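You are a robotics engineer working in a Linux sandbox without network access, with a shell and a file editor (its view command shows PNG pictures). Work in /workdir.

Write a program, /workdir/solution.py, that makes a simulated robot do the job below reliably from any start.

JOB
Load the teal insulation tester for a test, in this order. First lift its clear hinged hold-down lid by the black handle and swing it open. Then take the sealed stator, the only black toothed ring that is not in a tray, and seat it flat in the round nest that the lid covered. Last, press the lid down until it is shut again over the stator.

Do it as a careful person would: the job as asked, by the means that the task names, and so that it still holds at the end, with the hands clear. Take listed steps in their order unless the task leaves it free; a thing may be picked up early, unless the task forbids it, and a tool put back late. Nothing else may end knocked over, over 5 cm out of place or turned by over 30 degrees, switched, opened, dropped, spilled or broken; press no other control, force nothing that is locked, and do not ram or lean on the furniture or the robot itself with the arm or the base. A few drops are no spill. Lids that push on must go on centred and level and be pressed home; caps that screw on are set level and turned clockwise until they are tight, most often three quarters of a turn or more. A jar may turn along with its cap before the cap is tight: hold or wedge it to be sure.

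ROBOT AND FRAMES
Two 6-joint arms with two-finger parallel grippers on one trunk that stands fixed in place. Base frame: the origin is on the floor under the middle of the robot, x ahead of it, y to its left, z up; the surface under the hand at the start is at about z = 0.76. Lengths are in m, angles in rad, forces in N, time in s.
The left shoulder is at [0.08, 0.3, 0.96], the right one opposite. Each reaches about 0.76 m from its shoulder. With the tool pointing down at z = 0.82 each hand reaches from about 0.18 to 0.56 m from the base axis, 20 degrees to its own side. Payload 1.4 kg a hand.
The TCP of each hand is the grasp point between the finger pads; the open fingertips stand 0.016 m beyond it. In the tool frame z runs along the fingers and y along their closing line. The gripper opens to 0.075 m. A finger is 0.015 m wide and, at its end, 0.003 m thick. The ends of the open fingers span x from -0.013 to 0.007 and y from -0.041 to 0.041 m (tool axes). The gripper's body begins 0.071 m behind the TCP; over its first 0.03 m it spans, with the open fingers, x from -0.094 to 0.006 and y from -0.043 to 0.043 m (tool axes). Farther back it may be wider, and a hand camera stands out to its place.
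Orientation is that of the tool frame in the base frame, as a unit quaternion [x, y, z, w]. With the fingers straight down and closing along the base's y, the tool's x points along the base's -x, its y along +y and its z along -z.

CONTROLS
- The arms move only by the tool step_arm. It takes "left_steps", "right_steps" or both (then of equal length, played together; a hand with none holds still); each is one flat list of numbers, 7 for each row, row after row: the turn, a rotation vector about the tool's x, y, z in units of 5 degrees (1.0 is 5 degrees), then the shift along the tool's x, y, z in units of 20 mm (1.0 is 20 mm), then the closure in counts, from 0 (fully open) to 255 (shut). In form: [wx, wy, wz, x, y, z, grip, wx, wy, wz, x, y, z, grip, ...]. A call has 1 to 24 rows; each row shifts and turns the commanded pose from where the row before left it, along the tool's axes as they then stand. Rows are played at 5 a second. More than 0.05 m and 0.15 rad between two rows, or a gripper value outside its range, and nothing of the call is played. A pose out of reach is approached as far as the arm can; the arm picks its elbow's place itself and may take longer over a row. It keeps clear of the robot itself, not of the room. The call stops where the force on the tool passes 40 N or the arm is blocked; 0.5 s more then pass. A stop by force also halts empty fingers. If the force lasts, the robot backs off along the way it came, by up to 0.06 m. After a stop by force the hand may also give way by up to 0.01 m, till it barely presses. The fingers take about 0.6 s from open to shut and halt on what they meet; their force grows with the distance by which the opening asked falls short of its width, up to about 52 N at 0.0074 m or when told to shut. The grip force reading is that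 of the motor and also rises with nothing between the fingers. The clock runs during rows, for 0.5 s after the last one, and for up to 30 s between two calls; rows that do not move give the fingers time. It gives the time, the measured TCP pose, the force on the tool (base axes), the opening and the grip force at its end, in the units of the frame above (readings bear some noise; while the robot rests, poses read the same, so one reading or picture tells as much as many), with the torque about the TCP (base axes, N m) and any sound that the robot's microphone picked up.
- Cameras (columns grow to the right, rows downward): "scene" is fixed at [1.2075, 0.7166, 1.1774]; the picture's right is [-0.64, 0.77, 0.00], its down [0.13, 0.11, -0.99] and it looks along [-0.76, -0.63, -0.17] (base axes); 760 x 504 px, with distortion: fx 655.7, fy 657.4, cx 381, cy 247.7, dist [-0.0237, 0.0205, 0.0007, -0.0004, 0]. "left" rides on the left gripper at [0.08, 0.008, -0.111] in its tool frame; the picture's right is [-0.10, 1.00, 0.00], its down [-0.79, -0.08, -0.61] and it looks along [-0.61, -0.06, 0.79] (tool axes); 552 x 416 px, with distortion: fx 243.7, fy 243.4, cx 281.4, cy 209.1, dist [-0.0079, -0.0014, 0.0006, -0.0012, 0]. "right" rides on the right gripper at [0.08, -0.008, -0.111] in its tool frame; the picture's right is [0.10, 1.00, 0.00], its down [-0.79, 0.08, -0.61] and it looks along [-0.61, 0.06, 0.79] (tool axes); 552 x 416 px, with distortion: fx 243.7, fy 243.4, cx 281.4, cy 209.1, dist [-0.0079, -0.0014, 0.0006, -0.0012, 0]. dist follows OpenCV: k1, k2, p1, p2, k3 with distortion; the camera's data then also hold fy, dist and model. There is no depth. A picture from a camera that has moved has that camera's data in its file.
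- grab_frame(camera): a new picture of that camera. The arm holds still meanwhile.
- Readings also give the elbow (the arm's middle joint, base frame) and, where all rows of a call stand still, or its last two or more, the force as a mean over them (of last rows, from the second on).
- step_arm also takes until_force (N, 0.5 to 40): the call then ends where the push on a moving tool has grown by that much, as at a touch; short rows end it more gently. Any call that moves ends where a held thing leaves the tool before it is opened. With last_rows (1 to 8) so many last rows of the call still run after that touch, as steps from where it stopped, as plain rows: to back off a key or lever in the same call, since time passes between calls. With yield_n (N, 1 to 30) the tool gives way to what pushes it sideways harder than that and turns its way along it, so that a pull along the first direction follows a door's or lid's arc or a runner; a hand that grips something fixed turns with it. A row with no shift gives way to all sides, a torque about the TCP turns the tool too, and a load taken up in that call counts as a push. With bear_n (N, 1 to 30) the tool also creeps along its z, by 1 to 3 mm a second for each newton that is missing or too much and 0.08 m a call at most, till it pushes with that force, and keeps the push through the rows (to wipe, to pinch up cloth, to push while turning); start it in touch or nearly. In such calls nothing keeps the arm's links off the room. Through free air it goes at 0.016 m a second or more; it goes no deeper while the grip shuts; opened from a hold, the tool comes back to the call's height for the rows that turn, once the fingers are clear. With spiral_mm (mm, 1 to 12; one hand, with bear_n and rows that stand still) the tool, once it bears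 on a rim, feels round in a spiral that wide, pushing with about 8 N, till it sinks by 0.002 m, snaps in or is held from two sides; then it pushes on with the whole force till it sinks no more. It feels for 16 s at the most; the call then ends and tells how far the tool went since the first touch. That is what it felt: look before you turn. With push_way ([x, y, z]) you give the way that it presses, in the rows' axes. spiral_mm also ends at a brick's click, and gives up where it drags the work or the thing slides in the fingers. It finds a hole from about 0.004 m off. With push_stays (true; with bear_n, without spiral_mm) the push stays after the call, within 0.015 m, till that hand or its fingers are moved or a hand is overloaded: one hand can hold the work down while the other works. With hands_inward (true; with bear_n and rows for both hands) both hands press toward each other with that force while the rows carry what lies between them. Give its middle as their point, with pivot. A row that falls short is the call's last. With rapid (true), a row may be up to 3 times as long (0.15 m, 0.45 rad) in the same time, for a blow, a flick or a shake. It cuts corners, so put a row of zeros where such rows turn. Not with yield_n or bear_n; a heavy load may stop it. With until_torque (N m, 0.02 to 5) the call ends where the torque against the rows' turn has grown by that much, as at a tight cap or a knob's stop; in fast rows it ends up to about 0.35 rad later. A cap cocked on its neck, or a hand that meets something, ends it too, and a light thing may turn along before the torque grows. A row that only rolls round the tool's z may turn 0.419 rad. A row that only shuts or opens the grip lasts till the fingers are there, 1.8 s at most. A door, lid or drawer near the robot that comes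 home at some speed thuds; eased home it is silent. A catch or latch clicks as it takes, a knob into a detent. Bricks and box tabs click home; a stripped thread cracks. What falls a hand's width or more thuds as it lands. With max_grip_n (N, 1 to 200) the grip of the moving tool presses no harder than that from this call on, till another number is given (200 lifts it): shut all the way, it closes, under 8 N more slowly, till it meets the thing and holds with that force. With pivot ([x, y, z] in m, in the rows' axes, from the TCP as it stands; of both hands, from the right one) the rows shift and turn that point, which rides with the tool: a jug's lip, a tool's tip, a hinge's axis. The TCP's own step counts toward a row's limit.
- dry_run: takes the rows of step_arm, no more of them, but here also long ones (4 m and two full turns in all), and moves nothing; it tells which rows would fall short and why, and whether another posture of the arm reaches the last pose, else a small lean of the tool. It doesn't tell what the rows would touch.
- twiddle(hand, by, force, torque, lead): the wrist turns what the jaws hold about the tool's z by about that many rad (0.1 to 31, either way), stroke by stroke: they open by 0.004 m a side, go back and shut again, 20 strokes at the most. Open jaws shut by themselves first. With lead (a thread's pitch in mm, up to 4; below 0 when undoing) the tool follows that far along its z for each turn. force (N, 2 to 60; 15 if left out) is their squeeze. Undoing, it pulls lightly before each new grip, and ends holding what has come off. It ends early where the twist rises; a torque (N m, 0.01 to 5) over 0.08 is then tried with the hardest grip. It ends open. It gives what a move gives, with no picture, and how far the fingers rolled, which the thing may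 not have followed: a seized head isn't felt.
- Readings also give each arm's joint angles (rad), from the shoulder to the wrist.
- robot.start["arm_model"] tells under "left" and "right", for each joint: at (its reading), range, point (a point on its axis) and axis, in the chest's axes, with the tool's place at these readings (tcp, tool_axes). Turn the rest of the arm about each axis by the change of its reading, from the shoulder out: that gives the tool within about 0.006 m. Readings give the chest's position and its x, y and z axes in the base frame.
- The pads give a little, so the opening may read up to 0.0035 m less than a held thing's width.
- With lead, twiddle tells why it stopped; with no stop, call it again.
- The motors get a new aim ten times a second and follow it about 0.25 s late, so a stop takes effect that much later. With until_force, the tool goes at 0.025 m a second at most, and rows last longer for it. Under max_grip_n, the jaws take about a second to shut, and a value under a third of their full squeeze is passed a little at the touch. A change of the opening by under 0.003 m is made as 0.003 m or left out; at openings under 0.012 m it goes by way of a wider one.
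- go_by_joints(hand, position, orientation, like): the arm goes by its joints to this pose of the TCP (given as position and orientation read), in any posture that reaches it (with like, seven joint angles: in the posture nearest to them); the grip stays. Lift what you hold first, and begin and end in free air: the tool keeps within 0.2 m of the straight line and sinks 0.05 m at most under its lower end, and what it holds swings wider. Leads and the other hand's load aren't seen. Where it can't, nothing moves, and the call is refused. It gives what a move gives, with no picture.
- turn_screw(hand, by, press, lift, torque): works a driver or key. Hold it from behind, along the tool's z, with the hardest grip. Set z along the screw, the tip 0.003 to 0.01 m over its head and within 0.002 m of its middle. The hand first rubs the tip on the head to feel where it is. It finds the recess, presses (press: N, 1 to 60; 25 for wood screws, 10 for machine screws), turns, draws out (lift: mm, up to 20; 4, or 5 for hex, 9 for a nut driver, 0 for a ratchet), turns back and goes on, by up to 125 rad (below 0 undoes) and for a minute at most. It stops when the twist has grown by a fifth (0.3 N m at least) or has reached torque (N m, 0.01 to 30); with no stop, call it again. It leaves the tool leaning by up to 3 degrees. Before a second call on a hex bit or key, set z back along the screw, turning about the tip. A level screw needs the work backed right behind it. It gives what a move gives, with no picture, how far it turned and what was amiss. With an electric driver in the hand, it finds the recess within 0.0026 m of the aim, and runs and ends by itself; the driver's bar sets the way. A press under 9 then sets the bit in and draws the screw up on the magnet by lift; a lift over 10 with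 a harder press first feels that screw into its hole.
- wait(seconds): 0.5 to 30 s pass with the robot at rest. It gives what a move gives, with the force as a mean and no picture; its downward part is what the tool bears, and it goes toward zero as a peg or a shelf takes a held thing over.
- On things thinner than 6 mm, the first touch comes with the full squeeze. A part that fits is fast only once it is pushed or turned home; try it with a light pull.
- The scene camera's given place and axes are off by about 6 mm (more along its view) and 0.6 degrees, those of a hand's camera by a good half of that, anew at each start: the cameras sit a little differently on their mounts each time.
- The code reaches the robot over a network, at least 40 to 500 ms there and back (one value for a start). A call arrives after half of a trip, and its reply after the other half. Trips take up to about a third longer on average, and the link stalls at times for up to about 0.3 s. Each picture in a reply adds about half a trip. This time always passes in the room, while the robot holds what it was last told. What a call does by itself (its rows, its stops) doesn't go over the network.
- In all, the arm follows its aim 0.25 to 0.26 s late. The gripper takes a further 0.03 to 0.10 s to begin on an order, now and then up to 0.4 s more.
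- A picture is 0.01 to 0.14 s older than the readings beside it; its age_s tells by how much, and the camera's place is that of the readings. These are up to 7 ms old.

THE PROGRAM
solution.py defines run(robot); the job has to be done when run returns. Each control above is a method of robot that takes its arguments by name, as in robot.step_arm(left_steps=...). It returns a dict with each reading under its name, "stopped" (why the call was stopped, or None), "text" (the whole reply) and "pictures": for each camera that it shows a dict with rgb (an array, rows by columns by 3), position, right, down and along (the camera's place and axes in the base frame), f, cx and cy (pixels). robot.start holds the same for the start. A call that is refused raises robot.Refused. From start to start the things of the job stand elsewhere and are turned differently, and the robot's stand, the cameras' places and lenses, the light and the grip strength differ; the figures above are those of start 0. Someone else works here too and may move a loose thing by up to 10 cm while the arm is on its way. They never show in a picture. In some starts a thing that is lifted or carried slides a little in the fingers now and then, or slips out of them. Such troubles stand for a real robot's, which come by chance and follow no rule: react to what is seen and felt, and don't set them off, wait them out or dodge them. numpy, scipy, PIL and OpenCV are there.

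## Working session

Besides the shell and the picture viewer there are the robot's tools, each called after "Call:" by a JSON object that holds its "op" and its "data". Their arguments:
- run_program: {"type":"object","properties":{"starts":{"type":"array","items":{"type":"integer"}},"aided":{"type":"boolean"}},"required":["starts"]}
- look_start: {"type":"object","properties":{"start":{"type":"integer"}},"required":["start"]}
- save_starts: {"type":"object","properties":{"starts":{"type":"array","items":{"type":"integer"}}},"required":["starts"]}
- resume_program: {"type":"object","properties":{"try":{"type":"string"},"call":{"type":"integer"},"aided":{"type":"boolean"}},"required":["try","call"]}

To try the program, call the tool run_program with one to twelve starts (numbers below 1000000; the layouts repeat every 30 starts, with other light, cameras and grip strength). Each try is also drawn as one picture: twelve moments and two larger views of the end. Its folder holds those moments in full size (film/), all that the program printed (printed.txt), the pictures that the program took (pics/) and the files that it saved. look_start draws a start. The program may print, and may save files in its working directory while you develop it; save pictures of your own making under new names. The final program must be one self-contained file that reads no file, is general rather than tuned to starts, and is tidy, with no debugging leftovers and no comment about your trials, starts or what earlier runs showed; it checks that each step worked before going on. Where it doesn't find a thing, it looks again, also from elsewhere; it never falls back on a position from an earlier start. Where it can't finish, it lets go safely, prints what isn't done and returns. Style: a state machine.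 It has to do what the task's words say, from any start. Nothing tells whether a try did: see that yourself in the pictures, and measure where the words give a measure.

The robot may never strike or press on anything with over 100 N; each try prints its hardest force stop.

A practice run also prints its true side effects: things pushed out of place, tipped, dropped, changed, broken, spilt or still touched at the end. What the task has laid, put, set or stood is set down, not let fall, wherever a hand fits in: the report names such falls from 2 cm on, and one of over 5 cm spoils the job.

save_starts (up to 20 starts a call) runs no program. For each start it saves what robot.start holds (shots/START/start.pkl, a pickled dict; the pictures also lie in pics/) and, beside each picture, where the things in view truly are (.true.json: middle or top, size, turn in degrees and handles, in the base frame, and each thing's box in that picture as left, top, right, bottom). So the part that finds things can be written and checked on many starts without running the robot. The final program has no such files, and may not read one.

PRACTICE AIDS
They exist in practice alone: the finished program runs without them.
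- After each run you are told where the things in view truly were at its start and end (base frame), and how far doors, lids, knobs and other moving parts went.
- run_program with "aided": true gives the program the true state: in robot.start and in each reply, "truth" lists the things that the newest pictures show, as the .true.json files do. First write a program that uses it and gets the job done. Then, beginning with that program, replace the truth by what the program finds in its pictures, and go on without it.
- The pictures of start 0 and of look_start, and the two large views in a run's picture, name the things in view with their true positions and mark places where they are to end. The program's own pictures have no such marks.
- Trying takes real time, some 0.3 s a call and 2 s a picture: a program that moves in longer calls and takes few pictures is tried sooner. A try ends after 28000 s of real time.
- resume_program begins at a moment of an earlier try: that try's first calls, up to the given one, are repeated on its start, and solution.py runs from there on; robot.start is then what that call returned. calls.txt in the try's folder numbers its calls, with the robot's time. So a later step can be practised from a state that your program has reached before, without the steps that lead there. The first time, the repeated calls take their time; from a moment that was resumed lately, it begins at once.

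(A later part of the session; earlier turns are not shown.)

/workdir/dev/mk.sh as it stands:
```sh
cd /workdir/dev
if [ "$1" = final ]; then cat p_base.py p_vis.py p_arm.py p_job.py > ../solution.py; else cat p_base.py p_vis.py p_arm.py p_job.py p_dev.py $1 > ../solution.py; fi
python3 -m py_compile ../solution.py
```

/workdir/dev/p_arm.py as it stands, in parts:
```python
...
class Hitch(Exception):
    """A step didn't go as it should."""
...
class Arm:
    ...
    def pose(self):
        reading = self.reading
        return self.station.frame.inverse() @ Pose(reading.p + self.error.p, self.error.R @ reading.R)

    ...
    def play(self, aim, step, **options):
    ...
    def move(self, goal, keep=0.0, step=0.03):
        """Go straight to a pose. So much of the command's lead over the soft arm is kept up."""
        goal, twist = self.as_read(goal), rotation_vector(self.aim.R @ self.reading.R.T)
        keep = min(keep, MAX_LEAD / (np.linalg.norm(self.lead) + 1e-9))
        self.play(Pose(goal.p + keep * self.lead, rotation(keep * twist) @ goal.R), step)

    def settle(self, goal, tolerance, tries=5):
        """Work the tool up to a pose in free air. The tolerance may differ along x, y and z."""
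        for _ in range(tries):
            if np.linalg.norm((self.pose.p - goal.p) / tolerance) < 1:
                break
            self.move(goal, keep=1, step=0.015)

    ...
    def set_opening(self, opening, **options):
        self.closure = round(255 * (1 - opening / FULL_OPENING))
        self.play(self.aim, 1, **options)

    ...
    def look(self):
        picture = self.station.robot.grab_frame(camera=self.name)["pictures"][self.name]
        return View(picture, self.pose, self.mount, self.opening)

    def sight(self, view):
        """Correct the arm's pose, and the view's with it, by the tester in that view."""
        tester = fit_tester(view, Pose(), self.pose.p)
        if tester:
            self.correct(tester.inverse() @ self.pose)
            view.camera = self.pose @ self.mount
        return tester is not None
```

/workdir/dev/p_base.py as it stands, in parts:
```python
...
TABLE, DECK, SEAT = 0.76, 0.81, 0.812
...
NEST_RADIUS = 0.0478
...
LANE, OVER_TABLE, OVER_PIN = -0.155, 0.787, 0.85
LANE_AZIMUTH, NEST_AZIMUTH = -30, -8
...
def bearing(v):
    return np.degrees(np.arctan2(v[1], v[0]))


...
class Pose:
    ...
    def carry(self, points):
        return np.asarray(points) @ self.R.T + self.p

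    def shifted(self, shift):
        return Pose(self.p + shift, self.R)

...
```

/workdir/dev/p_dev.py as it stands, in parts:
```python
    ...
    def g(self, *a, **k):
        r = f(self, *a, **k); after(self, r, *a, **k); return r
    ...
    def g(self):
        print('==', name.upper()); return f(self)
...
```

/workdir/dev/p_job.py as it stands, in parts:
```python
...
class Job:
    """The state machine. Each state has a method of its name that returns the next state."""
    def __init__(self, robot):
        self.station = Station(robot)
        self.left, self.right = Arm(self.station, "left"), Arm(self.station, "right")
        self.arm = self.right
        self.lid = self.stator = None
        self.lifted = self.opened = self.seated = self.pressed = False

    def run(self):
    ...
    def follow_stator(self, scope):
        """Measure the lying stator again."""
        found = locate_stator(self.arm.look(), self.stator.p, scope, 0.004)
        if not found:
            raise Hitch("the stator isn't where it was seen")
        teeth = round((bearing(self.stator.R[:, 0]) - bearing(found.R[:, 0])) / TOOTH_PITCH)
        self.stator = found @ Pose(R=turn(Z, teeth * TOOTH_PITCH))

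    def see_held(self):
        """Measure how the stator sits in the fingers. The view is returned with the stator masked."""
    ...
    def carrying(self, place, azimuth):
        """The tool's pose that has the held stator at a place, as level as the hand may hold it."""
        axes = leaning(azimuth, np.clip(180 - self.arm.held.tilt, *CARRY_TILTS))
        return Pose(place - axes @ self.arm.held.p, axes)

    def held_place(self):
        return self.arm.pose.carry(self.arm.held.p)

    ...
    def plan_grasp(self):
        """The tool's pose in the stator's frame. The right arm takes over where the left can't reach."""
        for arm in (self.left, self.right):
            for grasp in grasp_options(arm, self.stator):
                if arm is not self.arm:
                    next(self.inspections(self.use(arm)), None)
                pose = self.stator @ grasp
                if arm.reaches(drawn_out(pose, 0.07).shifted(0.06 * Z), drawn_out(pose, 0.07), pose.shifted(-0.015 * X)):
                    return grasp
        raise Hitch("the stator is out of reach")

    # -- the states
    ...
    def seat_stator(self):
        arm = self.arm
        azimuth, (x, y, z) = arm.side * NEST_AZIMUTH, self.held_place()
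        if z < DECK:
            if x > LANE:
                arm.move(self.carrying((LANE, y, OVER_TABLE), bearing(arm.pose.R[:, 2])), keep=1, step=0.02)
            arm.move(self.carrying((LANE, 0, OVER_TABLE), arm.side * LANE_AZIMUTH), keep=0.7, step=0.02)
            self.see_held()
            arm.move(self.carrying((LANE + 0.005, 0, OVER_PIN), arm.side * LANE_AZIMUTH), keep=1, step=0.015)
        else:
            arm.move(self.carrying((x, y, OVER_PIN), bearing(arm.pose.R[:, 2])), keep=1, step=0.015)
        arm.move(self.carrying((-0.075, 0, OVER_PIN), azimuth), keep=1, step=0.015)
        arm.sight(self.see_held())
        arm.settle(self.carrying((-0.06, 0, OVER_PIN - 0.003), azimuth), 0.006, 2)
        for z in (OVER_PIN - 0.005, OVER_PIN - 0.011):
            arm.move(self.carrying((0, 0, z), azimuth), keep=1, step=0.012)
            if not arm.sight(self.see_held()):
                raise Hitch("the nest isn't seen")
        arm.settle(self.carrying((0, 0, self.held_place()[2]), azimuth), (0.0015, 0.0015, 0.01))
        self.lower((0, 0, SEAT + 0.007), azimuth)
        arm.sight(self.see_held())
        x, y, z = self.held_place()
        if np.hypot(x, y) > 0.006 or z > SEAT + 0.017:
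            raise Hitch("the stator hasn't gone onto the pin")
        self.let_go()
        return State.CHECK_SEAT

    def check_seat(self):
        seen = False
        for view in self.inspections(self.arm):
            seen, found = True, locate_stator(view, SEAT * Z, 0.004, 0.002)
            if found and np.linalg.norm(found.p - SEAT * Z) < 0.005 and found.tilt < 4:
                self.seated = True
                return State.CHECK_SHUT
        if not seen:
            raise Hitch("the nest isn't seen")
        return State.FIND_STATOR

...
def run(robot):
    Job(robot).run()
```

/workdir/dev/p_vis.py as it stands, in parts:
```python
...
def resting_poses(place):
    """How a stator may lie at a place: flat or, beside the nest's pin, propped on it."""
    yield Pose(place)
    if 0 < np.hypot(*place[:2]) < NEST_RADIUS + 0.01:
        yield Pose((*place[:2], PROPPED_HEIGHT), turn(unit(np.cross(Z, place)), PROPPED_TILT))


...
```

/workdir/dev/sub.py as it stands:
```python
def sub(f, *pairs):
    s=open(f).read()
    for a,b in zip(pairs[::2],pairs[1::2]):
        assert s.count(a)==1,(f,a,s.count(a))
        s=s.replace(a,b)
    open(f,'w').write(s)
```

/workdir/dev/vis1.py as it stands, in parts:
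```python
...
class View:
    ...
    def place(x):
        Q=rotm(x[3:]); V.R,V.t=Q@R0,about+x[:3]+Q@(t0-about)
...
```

```bash
cd /workdir/runs; awk '/forced drop/{c=1} c' 018_start123/log.txt | awk '/== GRASP_STATOR/{c++} c>=1 && c<=3' | grep -vE "^(withdraw|attempt)" | grep -vE "fit stator.*\] 0\.[0-2]" | head -40 | cut -c1-150; echo; for s in 25 27 29; do awk '/== GRASP_STATOR/{c++} c==1' 017_start$s/log.txt | grep -E "look#|fit stator" | head -3| cut -c1-120; grep "find_stator" 017_start$s/log.txt | grep look | cut -c1-120; done
```

```text
== GRASP_STATOR
grasp_stator:956 opening 0.045 -> 0.045 0.0 pos [-257.9   77.7  958.4] 
grasp_stator:957 l t155 k0.0 pos [-135.8  127.7  908.4] err [ 2.7 -0.5  5.4] [-0.6 -0.9  0.2] lead [-2.7  0.5 -5.4] w 0.045 0.0 F [ 2 -2  2] 
grasp_stator:958 l t156 k0.0 pos [-130.   124.6  838.1] err [ 5.1 -1.7  4.3] [-0.6 -1.1  0.1] lead [-5.1  1.7 -4.3] w 0.045 0.1 F [1 0 2] 
   look#22 follow_stato:827  LID 94.9 ST [-128.   89.  760.] yaw 18.0 tilt 0
      fit stator [32 21 24] 0.52 [-122.    89.8  757.9] tilt 1.8 yaw 16.3
      fit stator [30 21 24] 0.5 [-122.    89.6  757.8] tilt 2.3 yaw 16.0
grasp_stator:960 l t158 k1 pos [-129.2  124.2  819.4] err [ 0.4 -0.8 -0.1] [ 0.3 -0.  -0. ] lead [-5.5  2.5 -4.2] w 0.045 0.0 F [-1 -1  3] 
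grasp_stator:961 l t159 k1 pos [-127.   123.2  805.7] err [-1.8  0.9 -2.9] [ 0.3  0.5 -0. ] lead [-3.7  1.6 -1.3] w 0.045 0.1 F [-1  0  2] 
   look#23 follow_stato:827  LID 94.9 ST [-128.   89.  760.] yaw 18.0 tilt 0
      fit stator [29 16 26] 0.48 [-120.7   91.1  757.6] tilt 1.5 yaw 16.2
      fit stator [27 15 25] 0.46 [-120.9   90.8  757.6] tilt 1.4 yaw 15.6
grasp_stator:963 l t160 k1 pos [-123.   123.5  802. ] err [-1.5  1.5 -0.1] [-0.2  0.2  0. ] lead [-2.2  0.1 -1.2] w 0.045 0.1 F [-2 -1  2] 
grasp_stator:963 l t161 k1 pos [-121.4  122.6  801.3] err [ 0.1  0.6 -0.8] [-0.2  0.2  0. ] lead [-2.3 -0.4 -0.5] w 0.045 0.1 F [-4  1  2] 
grasp_stator:965 l t162 k1 pos [-119.2  121.3  797.1] err [0.  0.6 0.4] [ 0.   0.2 -0.1] lead [-2.3 -1.1 -0.9] w 0.045 0.0 F [-5  1  2] 
grasp_stator:965 l t162 k1 pos [-117.   118.9  791.4] err [-0.  -0.5  0.1] [-0.1 -0.3 -0.3] lead [-2.3 -0.6 -1. ] w 0.045 0.0 F [-3  2  2] 
grasp_stator:965 l t163 k1 pos [-114.6  118.1  785.6] err [ 0.1  0.1 -0.3] [0.1 0.1 0. ] lead [-2.4 -0.7 -0.7] w 0.045 0.0 F [-2  2  2] 
grasp_stator:966 l t164 k1 pos [-113.4  116.2  781.1] err [-0.5 -0.7 -0.3] [0.1 0.1 0. ] lead [-1.9  0.1 -0.5] w 0.045 0.1 F [-3  1  3] 
   look#24 follow_stato:827  LID 94.9 ST [-128.   89.  760.] yaw 18.0 tilt 0
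      fit stator [11  5 23] 0.3 [-120.5   92.6  757.6] tilt 1.4 yaw 19.9
      fit stator [22  4 26] 0.4 [-121.7   90.3  757.8] tilt 1.8 yaw 16.0
GRASP_STATOR: the stator isn't where it was seen
== FIND_STATOR
find_stator:944  opening 0.075 -> 0.075 0.1 pos [-126.5  128.2  916.5] 
find_stator:946  l t171 k0.0 pos [-247.1  -64.8  962.7] err [1.1 1.3 2.7] [-0.9 -0.8 -0.2] lead [-1.1 -1.3 -2.7] w 0.075 0.1 F [-3  5 -4] 
   look#25 find_stator:947  LID 94.9 ST [-128.   89.  760.] yaw 18.0 tilt 0
      fit tester [57 16 30 13 28] 0.75 [  0.   -0.9 807.9] tilt 1.0 yaw 359.6
      sight True error [ 1.9 -3.4 -3. ] [ 2.6 -2.8 -4.4]
      fit stator [21 14  2] 0.32 [-235.9 -482.4  760.4] tilt 3.4 yaw 39.0
find_stator:946  l t175 k0.0 pos [-260.4   75.3  960. ] err [ 3.4 -2.9 -0. ] [-0.5 -1.   0. ] lead [-3.4  2.9  0. ] w 0.075 0.1 F [ 2 -2  2] 
   look#26 find_stator:947  LID 94.9 ST [-128.   89.  760.] yaw 18.0 tilt 0
      fit tester [24 18 42  0 22] 0.6 [  0.1   1.2 816.7] tilt 1.0 yaw 0.6
      sight True error [ 5.1 -1.5 -3.5] [ 2.4 -1.8 -5.1]
      fit stator [47 29 19] 0.65 [-123.1   89.5  755.3] tilt 4.2 yaw 17.8
      fit stator [53 26 19] 0.67 [-122.5   89.7  754.5] tilt 4.2 yaw 17.0
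      fit stator [21 17 14] 0.35 [-280.3 -513.6  759.3] tilt 4.2 yaw 0.3
== GRASP_STATOR
grasp_stator:956 opening 0.045 -> 0.045 0.1 pos [-258.1   78.5  959. ] 
grasp_stator:957 l t180 k0.0 pos [-134.2  129.1  907.7] err [3.3 0.1 4.9] [-0.4 -0.7  0.2] lead [-3.3 -0.1 -4.9] w 0.045 0.2 F [-1  0  2] 
grasp_stator:958 l t181 k0.0 pos [-127.5  126.7  838.7] err [ 6.6 -0.3  5.1] [-0.5 -1.2 -0. ] lead [-6.6  0.3 -5.1] w 0.045 0.0 F [ 0 -1  2] 

   look#6 follow_stato:827  LID 95.0 ST [-196. -171.  760.] yaw 43.0 tilt 0
      fit stator [6 6 1] 0.09 [-236.5 -179.9  758.5] tilt 0.3 yaw 13.8
      fit stator [6 5 4] 0.1 [-237.4 -179.3  759.3] tilt 1.5 yaw 10.2
   look#5 find_stator:947  LID 95.0 ST [-255. -185.  760.] yaw 37.0 tilt 0
   look#7 find_stator:947  LID 95.0 ST [-161. -163.  760.] yaw 43.0 tilt 0
   look#6 follow_stato:827  LID 95.0 ST [-247.  -50.  760.] yaw 32.0 tilt 0
      fit stator [42 24 35] 0.68 [-245.2  -45.2  766. ] tilt 3.8 yaw 32.1
      fit stator [44 24 34] 0.68 [-245.1  -45.8  765.8] tilt 3.5 yaw 31.9
   look#5 find_stator:947  LID 95.0 ST [-247.  -50.  760.] yaw 32.0 tilt 0
   look#8 find_stator:947  LID 95.0 ST [-160.  -47.  760.] yaw 30.0 tilt 0
   look#6 follow_stato:827  LID 95.0 ST [-159. -189.  760.] yaw 2.0 tilt 0
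      fit stator [44 23 29] 0.64 [-157.1 -194.2  759.8] tilt 0.9 yaw 0.4
      fit stator [51 24 30] 0.7 [-157.1 -194.3  759.7] tilt 1.0 yaw 0.2
   look#5 find_stator:947  LID 95.0 ST [-159. -189.  760.] yaw 2.0 tilt 0
   look#8 find_stator:947  LID 95.0 ST [-221. -261.  760.] yaw 19.0 tilt 0
```

```bash
cd /workdir/dev; cat > e3.py <<'EOF'
from sub import sub
sub('p_job.py',
'''self.stator.p, scope, 0.004)
''','''self.stator.p, scope, 0.004, 0.37)
''',
'''        self.lid = self.stator = None
''','''        self.lid = self.stator = None
        self.tried = []
''',
'''        """The tool's pose in the stator's frame. The right arm takes over where the left can't reach."""
        for arm in (self.left, self.right):
            for grasp in grasp_options(arm, self.stator):
''','''        """The tool's pose in the stator's frame, if possible one that hasn't been tried.

        The right arm takes over where the left can't reach.
        """

        def tries(grasp):
            return sum(np.linalg.norm(self.stator.carry(grasp.p) - place) < 0.01 for place in self.tried)

        for arm in (self.left, self.right):
            for grasp in sorted(grasp_options(arm, self.stator), key=tries):
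''',
'''pose.shifted(-0.015 * X)):
                    return grasp
''','''pose.shifted(-0.015 * X)):
                    self.tried.append(pose.p)
                    return grasp
''',
'''        arm.move(self.carrying((-0.075, 0, OVER_PIN), azimuth), keep=1, step=0.015)
        arm.sight(self.see_held())
        arm.settle(self.carrying((-0.06, 0, OVER_PIN - 0.003), azimuth), 0.006, 2)
''','''        arm.move(self.carrying((-0.055, 0, OVER_PIN), azimuth), keep=1, step=0.015)
        arm.sight(self.see_held())
        arm.settle(self.carrying((-0.055, 0, OVER_PIN - 0.003), azimuth), 0.006, 2)
''',
'''            if found and np.linalg.norm(found.p - SEAT * Z) < 0.005 and found.tilt < 4:
''','''            if found and np.hypot(*found.p[:2]) < 0.008 and found.p[2] < SEAT + 0.003 and found.tilt < 6:
''')
sub('p_vis.py', "    if 0 < np.hypot(*place[:2]) < NEST_RADIUS + 0.01:", "    if 0.008 < np.hypot(*place[:2]) < NEST_RADIUS + 0.01:")
EOF
python3 e3.py
cat > t_mix.py <<'EOF'


import os, re
def main(robot):
    global grasp_options
    job = Job(robot)
    n = int(re.search(r'start(\d+)', os.getcwd()).group(1))
    mode = MODES[n]
    print('!! MODE', mode)
    go = grasp_options
    if mode == 'right':
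        grasp_options = lambda arm, st: go(arm, st) if arm.name == 'right' else []
    elif isinstance(mode, int):
        def alt(arm, st):
            o = go(arm, st); print('!! options', [(round(bearing((st @ g).R[:, 2])), int(np.sign(np.cross(g.R[:, 2], g.p)[2]))) for g in o]); k = min(mode, len(o) - 1)
            return o[k:] + o[:k]
        grasp_options = alt
    else:
        x, y = mode
        orig = job.seat_stator
        def seat():
            job.seat_stator = orig
            print('== SEAT_DROP')
            arm = job.arm
            azimuth, (x0, y0, z0) = arm.side * NEST_AZIMUTH, job.held_place()
            if x0 > LANE:
                arm.move(job.carrying((LANE, y0, OVER_TABLE), bearing(arm.pose.R[:, 2])), keep=1, step=0.02)
            arm.move(job.carrying((LANE, 0, OVER_TABLE), arm.side * LANE_AZIMUTH), keep=0.7, step=0.02)
            job.see_held()
            arm.move(job.carrying((LANE + 0.005, 0, OVER_PIN), arm.side * LANE_AZIMUTH), keep=1, step=0.015)
            arm.move(job.carrying((-0.055, 0, OVER_PIN), azimuth), keep=1, step=0.015)
            if x > -0.05:
                arm.sight(job.see_held())
                arm.move(job.carrying((x, y, 0.845), azimuth), keep=1, step=0.015)
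            arm.set_opening(0.04)
            arm.play(arm.aim, 1)
            arm.look()
            arm.set_opening(0)
            arm.aim = arm.reading
            raise Hitch('forced drop')
        job.seat_stator = seat
    job.run()
MODES = {128: (-0.025, 0), 129: (-0.012, 0), 127: (-0.055, 0), 132: (0, 0), 133: (-0.02, -0.012), 134: 1, 135: 2, 136: 1, 137: 3, 141: 'right', 144: 'right', 151: 'right'}
EOF
sh mk.sh t_mix.py
```

```text
(no output)
```

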